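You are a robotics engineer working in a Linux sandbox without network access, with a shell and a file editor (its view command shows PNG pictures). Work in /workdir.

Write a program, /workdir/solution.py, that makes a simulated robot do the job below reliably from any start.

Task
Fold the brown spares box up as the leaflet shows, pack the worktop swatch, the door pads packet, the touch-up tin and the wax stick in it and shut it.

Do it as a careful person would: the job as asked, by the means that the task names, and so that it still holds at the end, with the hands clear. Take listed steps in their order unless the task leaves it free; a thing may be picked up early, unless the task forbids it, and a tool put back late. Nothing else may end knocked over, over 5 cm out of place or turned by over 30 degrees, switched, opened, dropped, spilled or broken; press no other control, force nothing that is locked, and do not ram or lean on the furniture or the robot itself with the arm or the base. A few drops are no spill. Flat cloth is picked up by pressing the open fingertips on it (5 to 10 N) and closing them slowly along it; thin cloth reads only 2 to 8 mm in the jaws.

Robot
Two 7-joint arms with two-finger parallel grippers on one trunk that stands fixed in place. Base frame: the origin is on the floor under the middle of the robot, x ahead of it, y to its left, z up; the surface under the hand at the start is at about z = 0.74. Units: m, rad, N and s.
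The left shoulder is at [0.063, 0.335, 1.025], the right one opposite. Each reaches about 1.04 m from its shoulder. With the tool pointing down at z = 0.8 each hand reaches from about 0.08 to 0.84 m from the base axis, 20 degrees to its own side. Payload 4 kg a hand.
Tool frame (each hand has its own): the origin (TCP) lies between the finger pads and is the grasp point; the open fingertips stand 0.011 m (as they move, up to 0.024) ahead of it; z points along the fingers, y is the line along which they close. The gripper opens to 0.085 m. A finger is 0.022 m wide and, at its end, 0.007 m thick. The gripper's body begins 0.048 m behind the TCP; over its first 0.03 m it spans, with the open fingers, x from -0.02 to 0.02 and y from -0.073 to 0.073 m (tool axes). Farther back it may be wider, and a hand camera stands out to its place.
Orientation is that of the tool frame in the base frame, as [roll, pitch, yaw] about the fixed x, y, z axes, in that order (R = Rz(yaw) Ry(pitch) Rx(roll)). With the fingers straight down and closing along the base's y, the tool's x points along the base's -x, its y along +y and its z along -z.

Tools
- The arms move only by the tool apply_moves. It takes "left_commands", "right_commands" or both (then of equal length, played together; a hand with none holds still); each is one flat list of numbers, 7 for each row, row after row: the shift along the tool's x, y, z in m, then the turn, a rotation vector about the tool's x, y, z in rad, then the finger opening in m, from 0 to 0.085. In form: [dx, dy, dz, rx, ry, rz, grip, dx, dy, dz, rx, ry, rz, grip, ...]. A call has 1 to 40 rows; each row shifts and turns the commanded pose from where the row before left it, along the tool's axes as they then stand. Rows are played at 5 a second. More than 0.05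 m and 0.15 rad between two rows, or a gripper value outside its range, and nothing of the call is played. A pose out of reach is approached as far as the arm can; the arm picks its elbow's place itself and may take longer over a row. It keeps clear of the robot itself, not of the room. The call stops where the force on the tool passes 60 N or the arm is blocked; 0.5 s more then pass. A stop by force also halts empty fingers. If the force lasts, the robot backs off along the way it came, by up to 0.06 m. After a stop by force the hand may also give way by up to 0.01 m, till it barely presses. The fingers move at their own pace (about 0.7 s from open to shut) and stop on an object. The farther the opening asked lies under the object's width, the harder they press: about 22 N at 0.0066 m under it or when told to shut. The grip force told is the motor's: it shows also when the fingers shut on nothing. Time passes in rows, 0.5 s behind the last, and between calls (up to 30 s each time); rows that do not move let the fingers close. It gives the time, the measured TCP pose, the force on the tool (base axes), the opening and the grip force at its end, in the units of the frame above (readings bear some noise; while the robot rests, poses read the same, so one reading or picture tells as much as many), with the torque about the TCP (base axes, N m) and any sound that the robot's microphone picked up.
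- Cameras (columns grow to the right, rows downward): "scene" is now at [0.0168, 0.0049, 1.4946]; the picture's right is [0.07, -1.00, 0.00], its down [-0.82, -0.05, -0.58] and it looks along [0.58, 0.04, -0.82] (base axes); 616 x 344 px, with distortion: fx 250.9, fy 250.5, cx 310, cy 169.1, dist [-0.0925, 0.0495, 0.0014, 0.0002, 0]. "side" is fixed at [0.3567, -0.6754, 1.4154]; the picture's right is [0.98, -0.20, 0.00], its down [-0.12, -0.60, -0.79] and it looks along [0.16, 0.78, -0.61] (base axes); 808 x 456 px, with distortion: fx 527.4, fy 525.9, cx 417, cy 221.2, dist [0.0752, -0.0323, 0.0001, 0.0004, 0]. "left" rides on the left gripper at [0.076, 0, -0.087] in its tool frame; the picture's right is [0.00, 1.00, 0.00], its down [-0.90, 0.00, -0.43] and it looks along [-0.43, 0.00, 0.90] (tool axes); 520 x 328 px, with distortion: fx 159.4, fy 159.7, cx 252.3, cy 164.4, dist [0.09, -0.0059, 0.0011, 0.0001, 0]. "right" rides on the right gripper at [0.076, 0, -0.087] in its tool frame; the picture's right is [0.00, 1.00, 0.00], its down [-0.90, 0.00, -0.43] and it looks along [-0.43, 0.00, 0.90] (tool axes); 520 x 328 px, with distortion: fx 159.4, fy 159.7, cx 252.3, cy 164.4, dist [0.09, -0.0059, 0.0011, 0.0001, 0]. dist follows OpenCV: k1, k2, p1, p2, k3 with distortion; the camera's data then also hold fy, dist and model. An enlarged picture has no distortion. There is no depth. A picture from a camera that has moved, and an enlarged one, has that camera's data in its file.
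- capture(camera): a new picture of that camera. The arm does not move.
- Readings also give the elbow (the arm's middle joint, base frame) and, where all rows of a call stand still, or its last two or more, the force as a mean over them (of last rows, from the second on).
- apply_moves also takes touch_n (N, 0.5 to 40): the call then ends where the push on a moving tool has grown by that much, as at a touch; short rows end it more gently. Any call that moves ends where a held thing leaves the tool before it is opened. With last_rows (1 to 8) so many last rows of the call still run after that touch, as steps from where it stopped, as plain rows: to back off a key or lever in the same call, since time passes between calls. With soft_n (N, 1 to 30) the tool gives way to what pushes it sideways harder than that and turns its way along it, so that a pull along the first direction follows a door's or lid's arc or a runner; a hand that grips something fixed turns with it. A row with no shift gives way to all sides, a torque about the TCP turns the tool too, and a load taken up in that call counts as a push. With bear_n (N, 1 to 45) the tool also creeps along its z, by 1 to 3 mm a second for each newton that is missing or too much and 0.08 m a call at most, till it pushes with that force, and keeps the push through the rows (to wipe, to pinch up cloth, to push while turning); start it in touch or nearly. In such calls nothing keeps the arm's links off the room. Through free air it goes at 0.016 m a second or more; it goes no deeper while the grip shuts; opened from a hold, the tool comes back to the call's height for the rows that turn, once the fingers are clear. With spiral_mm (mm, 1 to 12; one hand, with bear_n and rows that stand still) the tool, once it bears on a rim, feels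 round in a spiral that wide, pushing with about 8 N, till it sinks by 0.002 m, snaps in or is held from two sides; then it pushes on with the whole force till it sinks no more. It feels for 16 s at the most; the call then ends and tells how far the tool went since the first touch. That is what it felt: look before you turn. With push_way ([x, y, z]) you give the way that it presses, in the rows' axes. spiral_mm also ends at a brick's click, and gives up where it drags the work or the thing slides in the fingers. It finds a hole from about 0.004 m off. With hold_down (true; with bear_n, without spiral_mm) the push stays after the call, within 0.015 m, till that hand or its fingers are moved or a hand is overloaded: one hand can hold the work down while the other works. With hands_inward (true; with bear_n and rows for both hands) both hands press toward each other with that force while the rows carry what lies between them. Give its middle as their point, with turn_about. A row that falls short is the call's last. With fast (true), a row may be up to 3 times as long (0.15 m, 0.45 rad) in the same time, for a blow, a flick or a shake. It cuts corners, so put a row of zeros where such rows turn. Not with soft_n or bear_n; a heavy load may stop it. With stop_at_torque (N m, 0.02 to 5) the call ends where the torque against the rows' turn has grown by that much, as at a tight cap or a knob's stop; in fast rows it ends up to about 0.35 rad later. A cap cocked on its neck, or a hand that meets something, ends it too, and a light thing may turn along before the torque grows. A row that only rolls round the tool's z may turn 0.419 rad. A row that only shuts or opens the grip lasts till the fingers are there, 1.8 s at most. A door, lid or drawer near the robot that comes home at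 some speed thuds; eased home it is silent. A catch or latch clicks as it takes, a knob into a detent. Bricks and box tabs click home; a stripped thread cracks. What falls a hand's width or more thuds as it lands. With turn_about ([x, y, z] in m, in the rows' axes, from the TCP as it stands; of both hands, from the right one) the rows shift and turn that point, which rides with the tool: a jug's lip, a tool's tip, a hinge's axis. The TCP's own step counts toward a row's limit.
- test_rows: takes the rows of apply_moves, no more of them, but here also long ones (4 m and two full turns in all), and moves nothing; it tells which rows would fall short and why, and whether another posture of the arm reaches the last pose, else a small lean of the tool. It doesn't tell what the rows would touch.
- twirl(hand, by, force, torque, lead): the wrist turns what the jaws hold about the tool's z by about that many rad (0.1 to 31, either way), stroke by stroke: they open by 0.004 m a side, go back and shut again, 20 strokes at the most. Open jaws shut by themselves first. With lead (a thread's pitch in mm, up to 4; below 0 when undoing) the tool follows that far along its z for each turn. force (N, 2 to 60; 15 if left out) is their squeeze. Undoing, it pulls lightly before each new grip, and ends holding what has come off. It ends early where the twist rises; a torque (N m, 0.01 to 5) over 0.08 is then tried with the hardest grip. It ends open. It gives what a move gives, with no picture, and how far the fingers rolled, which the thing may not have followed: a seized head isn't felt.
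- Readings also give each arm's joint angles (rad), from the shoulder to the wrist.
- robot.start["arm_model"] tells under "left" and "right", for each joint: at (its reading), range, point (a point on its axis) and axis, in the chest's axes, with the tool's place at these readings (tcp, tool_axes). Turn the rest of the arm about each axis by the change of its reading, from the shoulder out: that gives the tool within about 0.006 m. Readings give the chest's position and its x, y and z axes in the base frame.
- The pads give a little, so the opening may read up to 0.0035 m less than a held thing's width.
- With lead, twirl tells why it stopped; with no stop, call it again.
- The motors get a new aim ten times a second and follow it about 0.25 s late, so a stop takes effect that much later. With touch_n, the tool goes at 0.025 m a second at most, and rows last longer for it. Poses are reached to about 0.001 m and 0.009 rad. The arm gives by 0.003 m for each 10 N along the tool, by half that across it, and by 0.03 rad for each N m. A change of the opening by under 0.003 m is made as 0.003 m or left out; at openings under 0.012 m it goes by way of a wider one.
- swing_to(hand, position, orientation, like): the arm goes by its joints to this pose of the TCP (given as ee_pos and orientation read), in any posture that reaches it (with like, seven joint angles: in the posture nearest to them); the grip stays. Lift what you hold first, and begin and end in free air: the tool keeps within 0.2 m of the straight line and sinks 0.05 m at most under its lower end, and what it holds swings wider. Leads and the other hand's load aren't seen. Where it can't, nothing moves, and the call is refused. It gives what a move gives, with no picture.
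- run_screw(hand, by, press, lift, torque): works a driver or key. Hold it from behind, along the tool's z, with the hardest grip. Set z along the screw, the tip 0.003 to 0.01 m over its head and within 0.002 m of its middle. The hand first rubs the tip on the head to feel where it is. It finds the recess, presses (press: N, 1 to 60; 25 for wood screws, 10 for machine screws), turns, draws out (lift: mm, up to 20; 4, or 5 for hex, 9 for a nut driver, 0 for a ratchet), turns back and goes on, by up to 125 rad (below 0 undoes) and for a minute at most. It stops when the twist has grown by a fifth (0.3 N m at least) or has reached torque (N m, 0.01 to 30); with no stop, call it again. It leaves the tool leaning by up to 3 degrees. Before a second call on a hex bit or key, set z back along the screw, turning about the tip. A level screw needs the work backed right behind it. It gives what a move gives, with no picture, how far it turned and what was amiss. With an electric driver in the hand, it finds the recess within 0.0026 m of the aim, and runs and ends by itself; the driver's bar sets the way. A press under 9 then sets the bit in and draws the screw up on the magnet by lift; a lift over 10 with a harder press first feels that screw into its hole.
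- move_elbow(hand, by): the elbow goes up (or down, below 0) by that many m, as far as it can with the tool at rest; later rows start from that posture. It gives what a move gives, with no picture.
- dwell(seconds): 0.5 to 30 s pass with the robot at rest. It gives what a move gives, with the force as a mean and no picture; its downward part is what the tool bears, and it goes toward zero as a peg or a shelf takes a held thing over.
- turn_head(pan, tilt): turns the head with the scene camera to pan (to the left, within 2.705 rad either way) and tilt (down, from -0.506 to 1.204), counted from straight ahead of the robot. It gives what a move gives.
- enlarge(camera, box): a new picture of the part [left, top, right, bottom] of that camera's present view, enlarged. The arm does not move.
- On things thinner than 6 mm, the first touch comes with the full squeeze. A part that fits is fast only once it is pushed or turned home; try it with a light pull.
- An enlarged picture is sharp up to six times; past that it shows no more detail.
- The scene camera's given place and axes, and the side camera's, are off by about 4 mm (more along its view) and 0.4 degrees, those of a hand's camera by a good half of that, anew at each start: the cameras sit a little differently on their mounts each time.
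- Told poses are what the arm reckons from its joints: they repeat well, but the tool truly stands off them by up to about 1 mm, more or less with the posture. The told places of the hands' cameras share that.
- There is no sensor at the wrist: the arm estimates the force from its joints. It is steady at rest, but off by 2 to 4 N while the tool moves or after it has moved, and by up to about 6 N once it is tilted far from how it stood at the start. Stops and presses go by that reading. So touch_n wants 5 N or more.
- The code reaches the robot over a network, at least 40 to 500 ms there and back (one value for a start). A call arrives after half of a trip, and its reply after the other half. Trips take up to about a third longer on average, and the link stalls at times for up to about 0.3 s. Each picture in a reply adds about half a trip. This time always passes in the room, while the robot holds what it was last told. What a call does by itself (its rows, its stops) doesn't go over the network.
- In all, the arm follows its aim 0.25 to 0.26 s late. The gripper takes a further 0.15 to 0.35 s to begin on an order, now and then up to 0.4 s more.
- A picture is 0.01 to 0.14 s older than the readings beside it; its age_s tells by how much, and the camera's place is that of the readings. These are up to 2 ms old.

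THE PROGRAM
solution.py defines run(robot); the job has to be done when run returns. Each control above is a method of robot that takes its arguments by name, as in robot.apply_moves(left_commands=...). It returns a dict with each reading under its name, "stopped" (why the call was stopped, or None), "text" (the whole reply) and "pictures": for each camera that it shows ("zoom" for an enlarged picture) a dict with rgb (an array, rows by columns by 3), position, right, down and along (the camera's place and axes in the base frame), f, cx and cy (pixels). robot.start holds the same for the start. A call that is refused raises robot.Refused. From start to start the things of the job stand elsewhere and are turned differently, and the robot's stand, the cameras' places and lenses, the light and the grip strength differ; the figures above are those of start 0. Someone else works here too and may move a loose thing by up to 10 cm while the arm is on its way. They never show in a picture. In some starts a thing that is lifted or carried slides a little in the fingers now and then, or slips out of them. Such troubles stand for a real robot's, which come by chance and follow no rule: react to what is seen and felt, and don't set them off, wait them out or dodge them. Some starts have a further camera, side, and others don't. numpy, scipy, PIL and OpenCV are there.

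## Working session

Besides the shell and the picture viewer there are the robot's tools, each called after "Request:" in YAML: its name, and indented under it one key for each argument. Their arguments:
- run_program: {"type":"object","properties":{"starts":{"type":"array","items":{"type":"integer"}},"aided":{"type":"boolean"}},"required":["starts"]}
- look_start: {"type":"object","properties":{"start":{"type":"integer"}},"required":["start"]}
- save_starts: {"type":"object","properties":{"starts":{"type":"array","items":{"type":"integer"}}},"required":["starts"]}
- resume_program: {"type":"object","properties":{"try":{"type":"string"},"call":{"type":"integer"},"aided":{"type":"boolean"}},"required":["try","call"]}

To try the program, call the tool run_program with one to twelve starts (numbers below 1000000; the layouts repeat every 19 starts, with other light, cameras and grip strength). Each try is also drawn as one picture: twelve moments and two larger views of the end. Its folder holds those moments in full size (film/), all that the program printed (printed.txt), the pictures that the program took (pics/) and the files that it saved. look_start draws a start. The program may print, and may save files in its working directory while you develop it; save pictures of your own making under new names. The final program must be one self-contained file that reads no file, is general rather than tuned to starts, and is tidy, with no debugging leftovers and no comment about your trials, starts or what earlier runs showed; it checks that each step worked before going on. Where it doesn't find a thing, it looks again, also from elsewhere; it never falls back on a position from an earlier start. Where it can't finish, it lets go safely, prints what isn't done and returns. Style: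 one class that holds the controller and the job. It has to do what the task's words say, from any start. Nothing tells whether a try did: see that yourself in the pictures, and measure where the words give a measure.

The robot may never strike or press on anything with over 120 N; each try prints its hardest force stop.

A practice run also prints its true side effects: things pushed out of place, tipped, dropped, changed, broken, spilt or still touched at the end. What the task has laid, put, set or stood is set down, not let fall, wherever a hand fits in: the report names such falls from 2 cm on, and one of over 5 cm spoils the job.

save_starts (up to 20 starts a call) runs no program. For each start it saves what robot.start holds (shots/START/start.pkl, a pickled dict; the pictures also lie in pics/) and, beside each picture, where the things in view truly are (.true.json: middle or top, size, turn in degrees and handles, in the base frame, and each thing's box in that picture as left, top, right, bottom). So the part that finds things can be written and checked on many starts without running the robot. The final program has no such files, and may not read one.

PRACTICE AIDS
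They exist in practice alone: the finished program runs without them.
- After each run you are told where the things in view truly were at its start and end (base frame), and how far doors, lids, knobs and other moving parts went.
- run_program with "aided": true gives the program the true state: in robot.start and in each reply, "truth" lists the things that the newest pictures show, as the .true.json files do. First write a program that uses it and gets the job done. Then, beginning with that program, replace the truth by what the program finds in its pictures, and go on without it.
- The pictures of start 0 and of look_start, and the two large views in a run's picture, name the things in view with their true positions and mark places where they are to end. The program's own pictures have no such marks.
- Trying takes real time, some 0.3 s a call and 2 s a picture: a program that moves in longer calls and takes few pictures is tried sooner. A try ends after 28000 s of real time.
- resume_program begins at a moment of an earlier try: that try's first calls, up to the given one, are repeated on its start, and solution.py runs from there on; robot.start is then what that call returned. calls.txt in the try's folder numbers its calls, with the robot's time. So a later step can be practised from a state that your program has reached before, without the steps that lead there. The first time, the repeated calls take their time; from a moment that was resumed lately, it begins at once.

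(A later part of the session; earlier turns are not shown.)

Request:
run_program:
  starts: [14]
  aided: true

```text
start 14: the program ran to its end; ended at 339 s after 162 calls; force stops 0; side effects: none; picture: runs/030_start14/film.png
truly, at the start (base frame, m): brown spares box middle [0.471, 0.035, 0.741], turned -176.0 degrees; worktop swatch middle [0.468, 0.37, 0.75], turned -162.0 degrees; brown spares box inside top [0.471, 0.033, 0.743], turned -176.0 degrees; door pads packet middle [0.54, -0.441, 0.75], turned -119.0 degrees; touch-up tin middle [0.597, 0.271, 0.753], turned -119.0 degrees; wax stick middle [0.755, 0.199, 0.749], turned 65.0 degrees; brown spares box back wall middle [0.478, -0.079, 0.741], turned to -0.0 degrees (shut 90.0, open 0.0); brown spares box right back ear middle [0.359, -0.085, 0.741], turned to 0.0 degrees (shut 90.0, open 0.0); brown spares box lid middle [0.485, -0.188, 0.741], turned to 0.0 degrees (shut 90.0, open 0.0); brown spares box right lid wing middle [0.377, -0.198, 0.741], turned to 0.0 degrees (shut 90.0, open 0.0); brown spares box left back ear middle [0.597, -0.07, 0.741], turned to 0.0 degrees (shut 90.0, open 0.0); brown spares box right side middle [0.352, 0.027, 0.741], turned to -0.0 degrees (shut 90.0, open 0.0); brown spares box left lid wing middle [0.594, -0.185, 0.741], turned to 0.0 degrees (shut 90.0, open 0.0); brown spares box inner wall middle [0.46, 0.21, 0.741], turned to -0.0 degrees (shut 90.0, open 0.0); brown spares box wall top middle [0.462, 0.18, 0.741], turned to -0.0 degrees (shut 90.0, open 0.0); brown spares box left side middle [0.59, 0.042, 0.741], turned to 0.0 degrees (shut 90.0, open 0.0)
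truly, at the end (base frame, m): brown spares box middle [0.478, 0.037, 0.742], turned -177.0 degrees; worktop swatch middle [0.468, 0.37, 0.75], turned -162.0 degrees; brown spares box inside top [0.478, 0.036, 0.743], turned -177.0 degrees; door pads packet middle [0.54, -0.441, 0.75], turned -119.0 degrees; touch-up tin middle [0.597, 0.271, 0.753], turned -119.0 degrees; wax stick middle [0.755, 0.199, 0.749], turned 65.0 degrees; brown spares box lid flap middle [0.495, -0.263, 0.764], turned to 99.7 degrees (shut 90.0, open 0.0); brown spares box back wall middle [0.484, -0.077, 0.742], turned to -0.0 degrees (shut 90.0, open 0.0); brown spares box right back ear middle [0.418, -0.054, 0.771], turned to 79.8 degrees (shut 90.0, open 0.0); brown spares box left back ear middle [0.548, -0.046, 0.771], turned to 81.4 degrees (shut 90.0, open 0.0); brown spares box lid middle [0.49, -0.185, 0.741], turned to 0.0 degrees (shut 90.0, open 0.0); brown spares box left lid wing middle [0.574, -0.184, 0.763], turned to 99.6 degrees (shut 90.0, open 0.0); brown spares box right lid wing middle [0.382, -0.195, 0.742], turned to 0.4 degrees (shut 90.0, open 0.0); brown spares box right side middle [0.384, 0.032, 0.769], turned to 85.0 degrees (shut 90.0, open 0.0); brown spares box left side middle [0.572, 0.043, 0.769], turned to 85.0 degrees (shut 90.0, open 0.0); brown spares box inner wall middle [0.472, 0.14, 0.803], turned to 66.9 degrees (shut 90.0, open 0.0)
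truly, parts that move: brown spares box back wall turns from 90 (shut) to 0 (open) degrees: -0 at the start, -0.1 to -0 on the way, -0 at the end; brown spares box right back ear turns from 90 (shut) to 0 (open) degrees: 0 at the start, -36.9 to 157.3 on the way, 79.8 at the end; brown spares box lid turns from 90 (shut) to 0 (open) degrees: 0 at the start, 0 to 0.1 on the way, 0 at the end; brown spares box right lid wing turns from 90 (shut) to 0 (open) degrees: 0 at the start, 0 to 0.5 on the way, 0.4 at the end; brown spares box left back ear turns from 90 (shut) to 0 (open) degrees: 0 at the start, -40.8 to 161.9 on the way, 81.4 at the end; brown spares box right side turns from 90 (shut) to 0 (open) degrees: -0 at the start, -0 to 149.1 on the way, 85 at the end; brown spares box left lid wing turns from 90 (shut) to 0 (open) degrees: 0 at the start, 0 to 172 on the way, 99.6 at the end; brown spares box inner wall turns from 90 (shut) to 0 (open) degrees: -0 at the start, -0 to 120 on the way, 66.9 at the end
-1 t0 FRONT=47 INNER=67 TOP=33 far_be=81 far_fe=82 far_side=85 nr_be=80 nr_fe=82 nr_side=85
hold t=235 |F -1.9 156.8 25.0 e[3.3 6.4 21.2] F[-0.7 1.9 26.3] w52
bite t=242 |L 141.6 219.8 25.0 e[9.9 1.8 5.7] F[16.0 1.1 1.8] w0 |F -3.5 156.1 25.1 e[1.8 5.8 21.3] F[-2.6 0.3 27.4] w53
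broke du=-4.4 t=244 |L 133.5 220.6 49.3 e[7.9 2.5 3.4] F[13.8 0.2 1.5] w0 |F -4.2 156.1 25.0 e[1.1 5.8 21.2] F[-3.1 -0.8 27.2] w53
  LOOK  [ 0.07 -1.    2.  ] 1 t0 far_be=81 far_side=85 far_wing=32 nr_be=80 nr_fe=82 nr_side=85
  LOOK rel [ 0.07 -1.    2.  ] 1 t0 far_be=81 far_side=85 far_wing=12 nr_be=80 nr_fe=82 nr_side=85
over t=257 |L 57.3 258.3 32.7 e[2.2 0.0 5.2] F[2.4 1.4 12.2] w0 |F -4.2 156.1 25.0 e[1.1 5.8 21.2] F[-2.8 -0.6 27.3] w53
  LOOK held [ 0.07 -1.    2.  ] 1 t0 far_be=81 far_side=85 far_wing=172 nr_be=80 nr_fe=82 nr_side=85
  LOOK rel [ 0.07 -1.    2.  ] 1 t0 far_be=81 far_side=85 far_wing=100 nr_be=80 nr_fe=82 nr_side=85
bite t=273 |L -148.9 218.1 23.4 e[-13.5 0.1 -2.1] F[-19.8 -2.8 1.9] w0 |F -1.0 157.0 25.1 e[1.3 5.6 21.3] F[-2.4 -0.1 26.9] w53
broke du=2.9 t=276 |L -134.5 218.8 50.9 e[-1.4 0.7 0.2] F[-1.8 0.5 -0.4] w0 |F -0.6 157.1 25.0 e[1.7 5.7 21.2] F[-2.5 -0.2 27.1] w53
  LOOK  [1.   0.05 1.  ] 0 t0 far_be=81 far_side=85 far_wing=100 nr_be=80 nr_fe=82 nr_side=85
  LOOK rel [1.   0.05 2.  ] 0 t0 far_be=81 far_side=85 far_wing=100 nr_be=80 nr_fe=82 nr_side=85
over t=288 |L -67.1 258.1 29.1 e[-1.6 -0.2 -0.0] F[-1.5 0.0 2.5] w0 |F -0.5 157.2 24.7 e[1.9 5.8 20.9] F[-2.1 -0.0 26.7] w53
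  LOOK held [1.   0.05 2.  ] 0 t0 far_be=81 far_side=85 far_wing=100 nr_be=80 nr_fe=82 nr_side=85
  LOOK rel [1.   0.05 2.  ] 0 t0 far_be=81 far_side=85 far_wing=100 nr_be=80 nr_fe=82 nr_side=85
bite t=313 |L 1.1 359.2 24.2 e[1.2 10.3 0.8] F[0.0 17.8 1.2] w0 |F -0.7 154.6 24.9 e[2.6 3.2 21.1] F[-2.9 -4.4 28.0] w53
broke du=-3.8 t=316 |L 1.1 351.1 51.4 e[1.2 7.6 2.7] F[-2.8 15.9 6.4] w0 |F -0.6 154.5 24.9 e[2.7 3.1 21.1] F[-2.8 -4.3 27.9] w53
  LOOK  [ 0.15 -3.    2.  ] 0 t0 FLAP=35 far_be=81 far_side=85 far_wing=100 nr_be=80 nr_fe=82 nr_side=85
  LOOK rel [ 0.15 -3.    2.  ] 0 t0 FLAP=13 far_be=81 far_side=85 far_wing=100 nr_be=80 nr_fe=82 nr_side=85
over t=328 |L -1.4 275.1 32.6 e[0.1 -1.0 4.3] F[-1.1 1.5 11.4] w0 |F -0.5 154.5 24.9 e[2.8 3.1 21.1] F[-2.5 -3.8 27.8] w53
  LOOK held [ 0.1 -2.   2. ] 0 t0 FLAP=172 far_be=81 far_side=85 far_wing=100 nr_be=80 nr_fe=82 nr_side=85
  LOOK rel [ 0.1 -2.   2. ] 0 t0 FLAP=100 far_be=81 far_side=85 far_wing=100 nr_be=80 nr_fe=82 nr_side=85
```

```bash
cd /workdir && cut -c1-190 runs/030_start14/printed.txt | head -52 | sed 's/far_be=.*nr_fe=[0-9]*//; s/|L [^|]*w7[0-9] //'
```

```text
hold t=14 |L -19.5 52.7 25.5 e[3.9 -3.3 16.8] F[-4.6 0.5 31.2] w53
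bite t=21 |L -20.8 52.8 25.4 e[2.6 -3.2 16.7] F[-5.4 0.6 31.8] w53 |F 154.6 -13.2 24.0 e[10.9 -3.1 4.4] F[15.8 0.6 2.4] w0
broke du=-3.0 t=23 |L -21.5 52.9 25.6 e[1.9 -3.1 16.9] F[-5.2 0.7 30.8] w52 |F 145.5 -14.0 52.9 e[8.0 -3.9 3.1] F[13.1 -1.4 1.9] w0
  LOOK  [-2.99 -0.21  1.  ] -1 t0 far_side=32
  LOOK rel [-2.99 -0.21  1.  ] -1 t0 far_side=12
over t=36 |L -21.6 53.0 25.6 e[1.8 -3.0 16.9] F[-4.9 0.6 30.6] w52 |F 64.8 -46.4 49.6 e[6.3 -0.6 8.2] F[8.4 -0.1 11.3] w0
  LOOK held [-3.99 -0.28  1.  ] -1 t0 far_be=-41 far_fe=-41 far_side=150
  LOOK rel [-3.99 -0.28  1.  ] -1 t0 far_be=-17 far_fe=-17 far_side=85
hold t=52 |L 18.7 51.9 25.2 e[7.0 -4.1 18.7] F[-0.1 -0.5 28.7] w53
bite t=60 |L 21.7 53.1 24.9 e[10.0 -2.9 18.4] F[2.1 -0.5 25.7] w53 |F -149.7 -12.9 23.5 e[-9.6 -2.7 -1.6] F[-14.9 -2.9 1.4] w0
broke du=-7.9 t=63 |L 22.3 53.5 24.9 e[10.6 -2.5 18.4] F[3.5 -0.5 25.2] w53 |F -139.8 -13.1 52.5 e[-7.0 -3.0 -1.6] F[-11.2 -3.3 1.9] w0
  LOOK  [8.89 1.71 1.  ] 2 t0 far_be=-17 far_fe=-17 far_side=84 nr_side=32
  LOOK rel [8.89 1.71 1.  ] 2 t0 far_be=-17 far_fe=-17 far_side=84 nr_side=12
over t=76 |L 22.2 53.5 24.9 e[10.5 -2.4 18.4] F[3.3 -0.5 25.2] w53 |F -58.8 -45.8 49.1 e[-3.2 -0.1 5.8] F[-6.7 -2.0 14.0] w0
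  LOOK held [8.89 1.71 1.  ] 2 t0 -37 nr_side=149
  LOOK rel [8.89 1.71 1.  ] 2 t0 -16 nr_side=84
  LOOK rel [1.9 2.1 2. ] 1 t0 far_fe=-17 nr_be=-16 nr_fe=82 nr_side=84
  LOOK rel [ 0.06 -2.    2.  ] -1 t0  nr_side=84
  LOOK rel [-0.95 -1.05  2.  ] 1 t0 far_be=82 far_fe=-17 far_side=84 nr_be=80
  LOOK rel [0.96 1.04 2.  ] -1 t0 
hold t=158 |L -1.6 42.8 19.5 e[4.2 -5.5 17.0] F[-1.6 -1.7 29.4] w74
bite t=164 |F -0.4 -207.4 23.9 e[-0.3 -8.8 -0.3] F[-0.4 -16.0 2.6] w0
20 du=-5.1 t=168 |F -0.6 -189.1 67.8 e[-0.5 -3.2 0.7] F[0.2 -7.4 2.2] w0
  LOOK  [0.7  6.04 1.  ] 0 t0 INNER=15 TOP=32  nr_side=84
  LOOK rel [0.7  6.04 1.  ] 0 t0 INNER=1 TOP=13  nr_side=84
24 t=178 |F -0.4 -160.4 94.3 e[0.0 -0.2 0.4] F[0.9 -2.6 1.3] w0
  LOOK  [0.7  6.04 1.  ] 0 t0 FRONT=29 INNER=12 TOP=32  nr_side=84
64 t=182 |F -0.2 -94.1 123.0 e[-0.2 0.7 1.1] F[1.3 -0.9 0.9] w0
  LOOK  [0.75 5.04 1.  ] 0 t0 FRONT=76 INNER=7 TOP=25  nr_side=82
twist t=186 |F -0.2 -93.5 122.7 e[-0.2 1.3 0.8] F[0.7 -0.7 1.1] w0
  LOOK  [0.75 5.04 1.  ] 0 t0 FRONT=78 INNER=5 TOP=22  nr_side=82
65 t=189 |F -0.5 -47.7 102.6 e[0.1 -0.4 1.2] F[0.7 -3.7 2.0] w0
  LOOK  [0.75 5.04 1.  ] 0 t0 FRONT=93 INNER=11 TOP=47  nr_side=82
84 t=191 |F -0.5 -40.5 91.6 e[0.2 1.3 4.8] F[-0.6 -2.2 7.5] w0
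  LOOK  [0.75 5.04 1.  ] 0 t0 FRONT=93 INNER=24 TOP=53  nr_side=82
open t=194 |F -0.4 -68.6 87.9 e[0.3 3.5 3.1] F[-0.6 1.3 4.9] w62
  LOOK  [0.75 5.04 1.  ] 0 t0 FRONT=92 INNER=22 TOP=56  nr_side=82
112 t=198 |F 0.4 -69.7 52.8 e[0.4 1.0 1.6] F[1.1 1.7 3.2] w49
  LOOK  [0.75 5.04 1.  ] 0 t0 FRONT=88 INNER=68 TOP=52  nr_side=85
135 t=200 |F 0.8 -70.7 46.3 e[0.8 1.8 2.8] F[0.7 1.8 4.2] w40
  LOOK  [0.75 5.04 1.  ] 0 t0 FRONT=88 INNER=87 TOP=52  nr_side=86
165 t=204 |F 2.0 -75.5 32.2 e[2.0 1.5 1.4] F[1.5 3.3 2.5] w23
  LOOK  [0.8  4.04 1.  ] 0 t0 FRONT=89 INNER=110 TOP=57  nr_side=87
shut t=207 |F 1.5 -81.5 31.1 e[1.5 1.5 0.1] F[2.4 4.1 0.4] w10
  LOOK  [-0.1  2.   1. ] 0 t0 FRONT=90 INNER=120 TOP=60  nr_side=88
press t=216 |F 1.3 -79.9 82.2 e[1.3 3.4 17.2] F[-6.9 0.5 33.0] w0
  LOOK  [-1.   -0.05  2.  ] -1 t0 FRONT=47 INNER=67 TOP=33  nr_side=85
hold t=235 |F -1.9 156.8 25.0 e[3.3 6.4 21.2] F[-0.7 1.9 26.3] w52
bite t=242 |L 141.6 219.8 25.0 e[9.9 1.8 5.7] F[16.0 1.1 1.8] w0 |F -3.5 156.1 25.1 e[1.8 5.8 21.3] F[-2.6 0.3 27.4] w53
broke du=-4.4 t=244 |L 133.5 220.6 49.3 e[7.9 2.5 3.4] F[13.8 0.2 1.5] w0 |F -4.2 156.1 25.0 e[1.1 5.8 21.2] F[-3.1 -0.8 27.2] w53
  LOOK  [ 0.07 -1.    2.  ] 1 t0  nr_side=85
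  LOOK rel [ 0.07 -1.    2.  ] 1 t0  nr_side=85
```

```bash
cd /workdir && ls dev runs | head -80
```

```text
dev:
e1.py
e10.py
e11.py
e12.py
e2.py
e3.py
e4.py
e5.py
e6.py
e7.py
e8.py
e9.py
fitk.py
lib.py
st.py
st_old.py
util.py

runs:
002_start0
003_start0
004_start0
005_start0
006_start0
007_start14
008_start14
009_start14
010_start14
011_start14
012_start14
013_start0
014_start14
015_start14
016_start14
017_start14
018_start14
019_start14
020_start14
021_start14
022_start14
023_start14
024_start14
025_start14
026_start14
027_start14
028_start14
029_start14
030_start14
```

```bash
cd /workdir && cat dev/lib.py && cat dev/st.py && cat dev/e11.py
```

```text
import numpy as np, cv2, time, re
from scipy.spatial.transform import Rotation as Rot
np.set_printoptions(precision=4,suppress=True,linewidth=200)
def Rz(a): return Rot.from_euler('z',a,degrees=True).as_matrix()
def Rx(a): return Rot.from_euler('x',a,degrees=True).as_matrix()
def Ry(a): return Rot.from_euler('y',a,degrees=True).as_matrix()
DOWN=np.diag([-1.,1,-1])
def AZ(a): return Rz(a-180)@DOWN
def tiplen(w): return 11+(np.sqrt(57.15**2-(w/2-5)**2)-43.1)*13/13.85
def cs(a): return np.cos(np.radians(a))
def sn(a): return np.sin(np.radians(a))
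def ORI(o):
    o=tuple(o)+(0,0) if np.ndim(o) else (o,0,0)
    return Rot.from_rotvec(np.radians([-o[2],o[1],0])).as_matrix()@AZ(o[0])
def UNORI(R,near):
    up=-R[:,2]; a=np.degrees(np.arccos(np.clip(up[2],-1,1))); d=up[:2]/max(1e-9,np.linalg.norm(up[:2]))*a
    x=Rot.from_rotvec(np.radians([-d[1],d[0],0])).as_matrix().T@R[:,0]
    az=np.degrees(np.arctan2(x[1],x[0]))
    return np.array([near+(az-near+180)%360-180,d[0],d[1]])
def tip(p,o,w=0,dx=0,dy=0,f=None):
    return (np.array(p,float)-ORI(o)@np.array([dx,dy,tiplen(w)]),o,w,f)
class C:
    """poses are in the (maybe mirrored) box frame, mm"""
    def __init__(s,robot):
        s.r=robot; s.last=robot.start; s.cmd={}; s.grip={}; s.T={}; s.cams={}; s.az={}
        for h in ('left','right'):
            s.cmd[h]=s.meas(h); s.grip[h]=min(0.085,max(0,s.last[h+'_width']))
            d=np.array(s.last[h+'_ee_pos'])-s.last[h+'_elbow']; q7=np.degrees(s.last[h+'_joint angles'][6])
            s.az[h]=UNORI(s.cmd[h][1],np.degrees(np.arctan2(d[1],d[0]))+(q7 if h=='right' else -q7))[0]
        s.truth(robot.start)
    def truth(s,r):
        t=r.get('truth') or []
        for x in t: s.T[x['name'].replace('brown spares box ','')]=x
        return t
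    def meas(s,h):
        return np.array(s.last[h+'_ee_pos']),Rot.from_euler('xyz',s.last[h+'_orientation']).as_matrix()
    def box(s,c=None,yaw=None):
        if c is None:
            b=s.T['brown spares box']; c=b['centre']; yaw=b['yaw']
        s.mir=cs(yaw)<0; s.M=np.diag([1.,-1 if s.mir else 1,1]); s.yaw=yaw
        s.c=np.array([c[0],c[1],0.74]); s.B=Rz(yaw+180*s.mir)@s.M
        s.H={'L':'right','F':'left'} if s.mir else {'L':'left','F':'right'}
    def P(s,x,y,z): return s.c+s.B@np.array([x,y,z])/1000
    def inb(s,p): return (s.B.T@(np.array(p)-s.c)*1000).round(2)
    def pos(s,k): return s.inb(s.meas(s.H[k])[0])
    def cpos(s,k): return s.inb(s.cmd[s.H[k]][0])
    def cori(s,k): return UNORI(s.B.T@s.cmd[s.H[k]][1]@s.M,s.az[s.H[k]]*(-1 if s.mir else 1))
    def force(s,k): return s.B.T@np.array(s.last[s.H[k]+'_ft_force'])
    def go(s,L=None,F=None,step=40,turn=7.5,**kw):
        W={k:([w] if isinstance(w,tuple) else w) for k,w in (('L',L),('F',F)) if w is not None}
        n=max(len(w) for w in W.values())
        P={k:[] for k in W}; cur={k:(s.cpos(k),s.cori(k),s.grip[s.H[k]]*1000) for k in W}
        for i in range(n):
            m=1; tg={}
            for k,w in W.items():
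                p,o,g,*f=w[min(i,len(w)-1)]
                if f and f[0] is not None: p=p+s.give(k,p)@f[0]
                if o is not None and not np.ndim(o): o=(o,0,0)
                tg[k]=tuple(c if v is None else np.array(v,float) for c,v in zip(cur[k],(p,o,g)))
                d=tg[k][1]-cur[k][1]
                m=max(m,int(np.ceil(np.linalg.norm(tg[k][0]-cur[k][0])/step)),int(np.ceil((abs(d[0])+np.hypot(d[1],d[2]))/turn)))
            for k in W:
                for j in range(1,m+1):
                    P[k].append((cur[k][0]+(tg[k][0]-cur[k][0])*j/m,cur[k][1]+(tg[k][1]-cur[k][1])*j/m,tg[k][2]))
                cur[k]=tg[k]
        N=len(next(iter(P.values())))
        a=0
        while a<N:
            args={}
            for k in W:
                h=s.H[k]; p,R=s.cmd[h]; rows=[]
                for q,o,g in P[k][a:a+40]:
                    q=s.P(*q); Q=s.B@ORI(o)@s.M
                    rows+=list(R.T@(q-p))+list(Rot.from_matrix(R.T@Q).as_rotvec())+[g/1000]; p,R=q,Q
                args[h+'_commands']=[float(x) for x in rows]; s.cmd[h]=(p,R); s.grip[h]=g/1000; s.az[h]=o[0]*(-1 if s.mir else 1)
            r=s.last=s.r.apply_moves(**args,**kw)
            extra=[l for l in r['text'].split('\n') if not l.startswith(('time_s','left_','right_','chest','head','left joints','right joints'))]
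            if extra and 'held thing' not in r['text']: print('   !',' | '.join(extra)[:300].split('; the commanded')[0])
            if 'out of reach' in r['text']: raise RuntimeError('reach')
            if r['stopped'] or 'bear_n' in kw or 'soft_n' in kw:
                for k in W: s.cmd[s.H[k]]=s.meas(s.H[k])
                if r['stopped'] and 'held thing' in r['stopped']:
                    a+=max(1,int(re.search(r'row (\d+)',r['text']).group(1))-1); 
                    rest={k:[(q,o,g) for q,o,g in P[k][min(a,N-1):]] for k in W}
                    return s.go(**rest,step=step,turn=turn,**kw)
                if r['stopped']: break
            a+=40
        return r
    def give(s,k,p):
        d=s.B.T@((s.P(*p)-(0.063,0.335 if s.H[k]=='left' else -0.335,0))*(1,1,0)); z=np.array([0,0,1.])
        return np.diag([.72,.72,1.2*np.linalg.norm(d)])+0.45*(np.outer(d,z)+np.outer(z,d))
    def settle(s,ks='LF'):
        W={k:(s.cpos(k),s.cori(k),None) for k in ks}
        for k in ks: s.cmd[s.H[k]]=s.meas(s.H[k])
        s.go(**W)
    def show(s,tag='',ks='LF'):
        o='%s t=%.0f'%(tag,s.last['time_s']); f=lambda v:' '.join('%.1f'%x for x in v)
        for k in ks:
            o+=' |%s %s e[%s] F[%s] w%.0f'%(k,f(s.pos(k)),f(s.pos(k)-s.cpos(k)),f(s.force(k)),s.last[s.H[k]+'_width']*1000)
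        print(o)
    def look(s,tag='',cam='side',at=(0,110,30),half=0.3):
        if cam in 'LF': r=s.r.enlarge(camera=s.H[cam],box=[102,100,402,290])
        else:
            if cam not in s.cams: s.cams[cam]=s.r.start.get('pictures',{}).get(cam) or s.r.capture(camera=cam)['pictures'][cam]
            p=s.cams[cam]
            d=s.P(*at)-p['position']; z=d@p['along']
            u=p['cx']+p['f']*(d@p['right'])/z; v=p['cy']+p['f']*(d@p['down'])/z; w=p['f']*half/z; hh=w*0.56
            H,Wd=p['rgb'].shape[:2]
            r=s.r.enlarge(camera=cam,box=[int(max(0,u-w)),int(max(0,v-hh)),int(min(Wd,u+w)),int(min(H,v+hh))])
        t=s.truth(r)
        b=[x for x in t if x['name']=='brown spares box']
        def nm(n):
            n=n[17:].replace('lid flap','FLAP').replace('lid wing','wing').replace('back wall','BACK').replace('front wall','FRONT').replace('wall top','TOP').replace('inner wall','INNER').replace('front ear','fe').replace('back ear','be')
            a,c=('far','nr') if s.mir else ('nr','far')
            return n.replace('left ',a+'_').replace('right ',c+'_')
        for x in t:
            if 'now' in x: s.T[nm(x['name'])]=x
        print('  LOOK',tag,'%s %s t%s'%(s.inb(b[0]['centre']),round((b[0]['yaw']-s.yaw+180)%360-180)*(-1 if s.mir else 1),b[0].get('tilt')) if b else '',' '.join(sorted('%s=%.0f'%(nm(x['name']),x['now']) for x in t if 'now' in x and abs(x['now'])>0.6)))
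        return r
    def relocate(s,tag='',**k):
        r=s.look(tag,**k); t=r['truth']
        b=[x for x in t if x['name']=='brown spares box'][0]
        ax=[np.arctan2(x['axis'][1],x['axis'][0])+(np.pi if 'front' in x['name'] else 0) for x in t if x['name'][17:] in ('back wall','front wall')]
        yaw=np.degrees(ax[0]) if ax else b['yaw']
        s.box(b['centre'],b['yaw']+np.clip((yaw-b['yaw']+180)%360-180,-.5,.5))
AZS={'L':90,'F':-90}; SG={'L':1,'F':-1}
def hold(s,k,x,y,w=50,n=30,lean=20,push=(0,0)):
    o=(AZS[k],0,SG[k]*lean); z=3+11*sn(lean)
    s.go(**{k:[tip((x,y,100),o,w),tip((x,y,z+5),o,w)]}); s.settle(k)
    s.go(**{k:[tip((x,y,z),o,w),tip((x,y,z),o,w,f=(0,0,-12)),tip((x,y,z),o,w,f=(*push,-n))]},step=5); s.show('hold',k)
    s.held=(k,tip((x,y,z),o,w))
def up(s,k,z=110):
    p,o,w,_=s.held[1]; s.go(**{k:[(p,o,w),(p+(0,0,8),o,w)]},step=8); s.go(**{k:((p[0],p[1],z),None,None)})
def bite(s,k,wp,E,u,n=15):
    """push the fingertips on a flat edge with n newtons; gives where the edge is, from E"""
    s.go(**{k:[wp(E+14,100),wp(E+14,8)]}); s.settle(k)
    x=E; s.go(**{k:[wp(E+7,0,0,-2),wp(E,0,0,-2),wp(x,0,n,-1)]},step=2.5)
    for i in range(2):
        d=(s.pos(k)-wp(x,0)[0])[:2]@u
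        if d>-1.5: break
        x+=max(-5,d-1); s.go(**{k:[wp(x,0,n,-1)]},step=2.5)
    s.show('bite'); return x+(s.pos(k)-wp(x,0)[0])[:2]@u-E
def crease(s,k,hinge,u,L,over,shift=(0,0)):
    u=np.array(u,float); hinge=np.array(hinge,float); az=-2*AZS[k] if u[0] else AZS[k]
    def wp(x,z,n=0,v=0,lean=0): return tip((*(hinge+u*x),z),(az,*(u*lean)),0,f=(*(-n*u),v))
    def at(a,f=4,lap=9):
        d=np.array([cs(a),sn(a)]); n=np.array([sn(a),-cs(a)])
        if a<=85: return wp(L*cs(a)+1.5*sn(a)+11,max(0,1.5+L*sn(a)-1.5*cs(a)-lap),min(12,f/max(sn(a),0.1)))
        lean=np.clip((a-90)*0.45,0,20)
        p=(L-lap-5*np.clip((a-90)/45,0,1))*d+(1.5+11*abs(sn(a+lean)))*n
        f*=1+np.clip((a-130)/30,0,1)
        return wp(p[0],p[1]+1.5,f*sn(a),f*cs(a),lean)
    def edge(a,n): return wp(L*cs(a)+11,L*sn(a),n*cs(a),min(3,a/4)-n*sn(a)*0.5)
    E=L+11
    du=bite(s,k,wp,E,u); hinge=hinge+u*du
    s.go(**{k:[edge(a,14) for a in (4,8,12,16,20,24,28,32)]},step=5); s.show('broke du=%.1f'%du); s.look()
    s.go(**{k:[edge(22,8),edge(12,0),wp(E+12,8)]},step=3); s.look('rel')
    hinge=hinge+shift
    s.go(**{k:[wp(E+12,6)]},step=15)
    s.go(**{k:[at(10,0),at(10)]+[at(a) for a in np.linspace(16,over,32)]},step=5); s.show('over')
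    s.r.dwell(seconds=3); s.look('held')
    s.go(**{k:[at(a,0) for a in np.arange(over,70,-10)]+[wp(45,45),wp(45,100)]},step=10)
    s.relocate('rel')
def sides(s):
    for sx in (1,-1):
        hold(s,'L',-20*sx,45,push=(3*sx,0)); crease(s,'F',(sx*91.6,-10),(sx,0),55,152,(0,-35)); up(s,'L')
def wings(s):
    s.go(L=tip((0,300,120),90,0),F=tip((0,100,120),(-90,0,-20),50)); s.go(L=tip((0,300,120),-180,0))
    hold(s,'F',0,164)
    for sx in (1,-1): crease(s,'L',(sx*87,218),(sx,0),48,172,(0,40))
    s.go(L=tip((-60,340,120),-180,0)); s.go(L=tip((-60,340,120),90,0))
    crease(s,'L',(0,304.7),(0,1),47.3,172); up(s,'F')
def ears(s,sx,k,over=158):
    """k folds its own end's ear on side sx while the other hand grips that side"""
    h='F' if k=='L' else 'L'; sy=1 if k=='L' else -1
    A=84; ho=(-90*sy,sx*(90-A),-sy*15); o=(90*sy,sx*(90-A),sy*10)
    def onside(u,y,r):
        return (sx*(91.6+r*cs(A)-u*sn(A)),y,1.5+r*sn(A)+u*cs(A))
    def at(a,r=27,d=42):
        return tip(onside(d*sn(a)-14.5*cs(a),sy*(83.3+d*cs(a)+14.5*sn(a)),r),o,0)
    s.go(**{h:[tip(onside(0,-sy*62,85),ho,45),tip(onside(0,-sy*50,28),ho,45)],k:[at(-35,85),at(-35)]},step=25)
    s.go(**{h:[tip(onside(0,-sy*50,28),ho,0)]*4}); None
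    s.go(**{k:[at(a) for a in np.arange(-20,over+1,(over+20)/16)]},step=10); None
    s.go(**{k:[at(a) for a in np.arange(over-15,50,-15)]+[at(55,85)]},step=15)
    s.go(**{h:[(None,None,40)]*3+[tip(onside(0,-sy*62,85),ho,45)]},step=20); s.relocate('rel')
def strip(phi,a,r,out=1.5):
    d=lambda t:np.array([-cs(t),sn(t)])
    return np.array([-86.6,1.5])+55*d(phi)+6.7*d(phi+np.clip(a-12,a/2,90))+r*d(phi+a)+out*d(phi+a-90)
def front(s):
    s.go(L=tip((0,60,120),(90,0,15),70),F=tip((0,-200,120),-90,0))
    hold(s,'L',0,40,70,30,15)
    fy=np.sign(ORI(0)[1,1])
    def fin(p,w=0,lean=0,off=0,f=None): return tip((0,p[0],p[1]),(0,0,-lean),w,0,fy*(w/2+off),f)   # inner finger
    du=bite(s,'F',lambda x,z,n=0,v=0:tip((0,-x,z),-90,0,f=(0,n,v)),212.5,(0,-1),14)
    def nar(p,az=-90,f=None): return tip((0,p[0]-11-du,max(0,p[1])),az,0,f=f)
    def edge(t,f,lap=0.3,k=1): return nar(strip(k*t,2*t,53.2)-(0,lap),f=(0,f*cs(k*t),-f*sn(k*t)))
    s.go(F=[edge(t,f,k=0.1) for t,f in ((2,13),(4,13),(6,13),(9,12),(12,11),(15,10),(18,9),(21,9))],step=5); s.show('20 du=%.1f'%du); s.look(cam='F')
    s.go(F=[edge(t,f,k=0.1) for t,f in ((17,7),(13,6),(9,3))]+[nar((-211,12))],step=4); s.look('rel',cam='F')
    s.go(F=[nar((-211,1)),nar((-203,0)),edge(3,12,9)],step=4)
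    s.go(F=[edge(t,9,9) for t in (5,7,9,12,15,18)]+[edge(t,6,9) for t in (21,24)],step=5); s.show('24'); s.look(cam='F')
    s.go(F=[nar(strip(p,a,44),f=(0,3,0)) for p,a in ((32,48),(40,48),(48,48),(56,50),(64,52))],step=5); s.show('64'); s.look(cam='F')
    s.go(F=[nar(strip(64,52,44),0,f=(0,3,0))],step=5); s.show('twist'); s.look(cam='F')
    def face(phi,a,w=0,lean=0):
        return fin(strip(phi,a,43),w,lean,6.5,(0,4*sn(phi+a),4*cs(phi+a)))
    s.go(F=[face(72,54),face(80,57),face(87,60),face(91,65)],step=5); s.show('65'); s.look(cam='F')
    s.go(F=[face(91,71),face(91,77),face(90,84,0,-6)],step=5); s.show('84'); s.look(cam='F')
    s.go(F=[face(90,84,4*i,-6) for i in range(1,16)],step=5); s.show('open'); s.look(cam='F')
    def both(a,r,lam,gap):
        c=strip(90,a,r)-(0,3)
        return fin(c,(c[0]+88.1+gap)/cs(lam),lam)
    s.go(F=[both(88,39,4,12),both(94,40,12,7),both(102,41,18,2),both(112,42,18,0)],step=5); s.show('112'); s.look(cam='F')
    s.go(F=[both(120,42,16,0),both(128,42,13,0),both(135,42,10,0)],step=5); s.show('135'); s.look(cam='F')
    s.go(F=[both(143,43,8,0),both(150,44,5,0),both(158,46,2,0),tip((0,-77,7),0,24)],step=5); s.show('165'); s.look(cam='F')
    s.go(F=[tip((0,-78,7),0,0)]*5+[tip((0,-83,7),0,0)]*6); s.show('shut'); s.look(cam='F')
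    s.go(F=[tip((0,-83.3,7),0,30)]*3+[tip((0,-83.3,80),0,30)],step=15)
    s.go(F=[tip((0,-83.3,80),-90,0),tip((0,-83.3,64),-90,0)],step=15)
    s.go(F=[tip((0,-83.3,41),-90,0)]+[(None,None,0)]*6,step=3); s.show('press')
    s.go(F=[tip((0,-83.3,60),-90,0),tip((0,-83.3,100),-90,0)],step=10); up(s,'L'); s.relocate()
def lidpt(b,l,r,out=1.5):
    d=lambda t:np.array([cs(t),sn(t)])
    return np.array([86.6,1.5])+55.1*d(b)+r*d(b+l)+out*d(b+l-90)
def lid(s):
    press(s,'F',0,-30,(-90,0,-15),n=20)
    def wp(p,lean=0): return tip((0,p[0],p[1]),(90,0,lean),0)
    s.go(L=[wp((335,100)),wp((330,8))]); s.settle('L')
    def at(b,f,lap=0): 
        p=lidpt(b,0,164.5); return wp((p[0]+11-0.8*f*cs(b),max(-1,p[1]-lap-0.8*f*sn(b))))
    s.go(L=[wp((322,-1)),at(0,0,1),at(0,6,1),at(2,6),at(5,6)],step=3); s.show('5'); s.look()
    s.go(L=[at(b,6) for b in (10,15,20)],step=6); s.show('20'); s.look()
    s.go(L=[at(b,6) for b in (25,30)],step=6); s.show('30'); s.look()
    s.go(L=[at(b,6) for b in (35,40)],step=6); s.show('40'); s.look()
    s.go(L=[at(b,4) for b in (35,30,25,20,15)]+[wp((335,50))],step=8); s.show('rel'); s.look()
def run(robot):
    s=C(robot); s.box()
    s.go(L=(None,90,50),F=(None,180,0))
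    s.go(L=tip((0,60,130),(90,0,20),50),F=tip((100,-130,130),(180,0,0),0))
    sides(s)
    s.go(F=tip((-100,-150,130),180,0)); s.go(F=(None,-90,0))
    s.go(L=tip((-100,100,130),(90,0,15),45),F=tip((100,-130,130),(-90,0,0),0))
    for sx,k in ((-1,'F'),(-1,'L'),(1,'L'),(1,'F')): ears(s,sx,k)
    front(s)
    wings(s)
```

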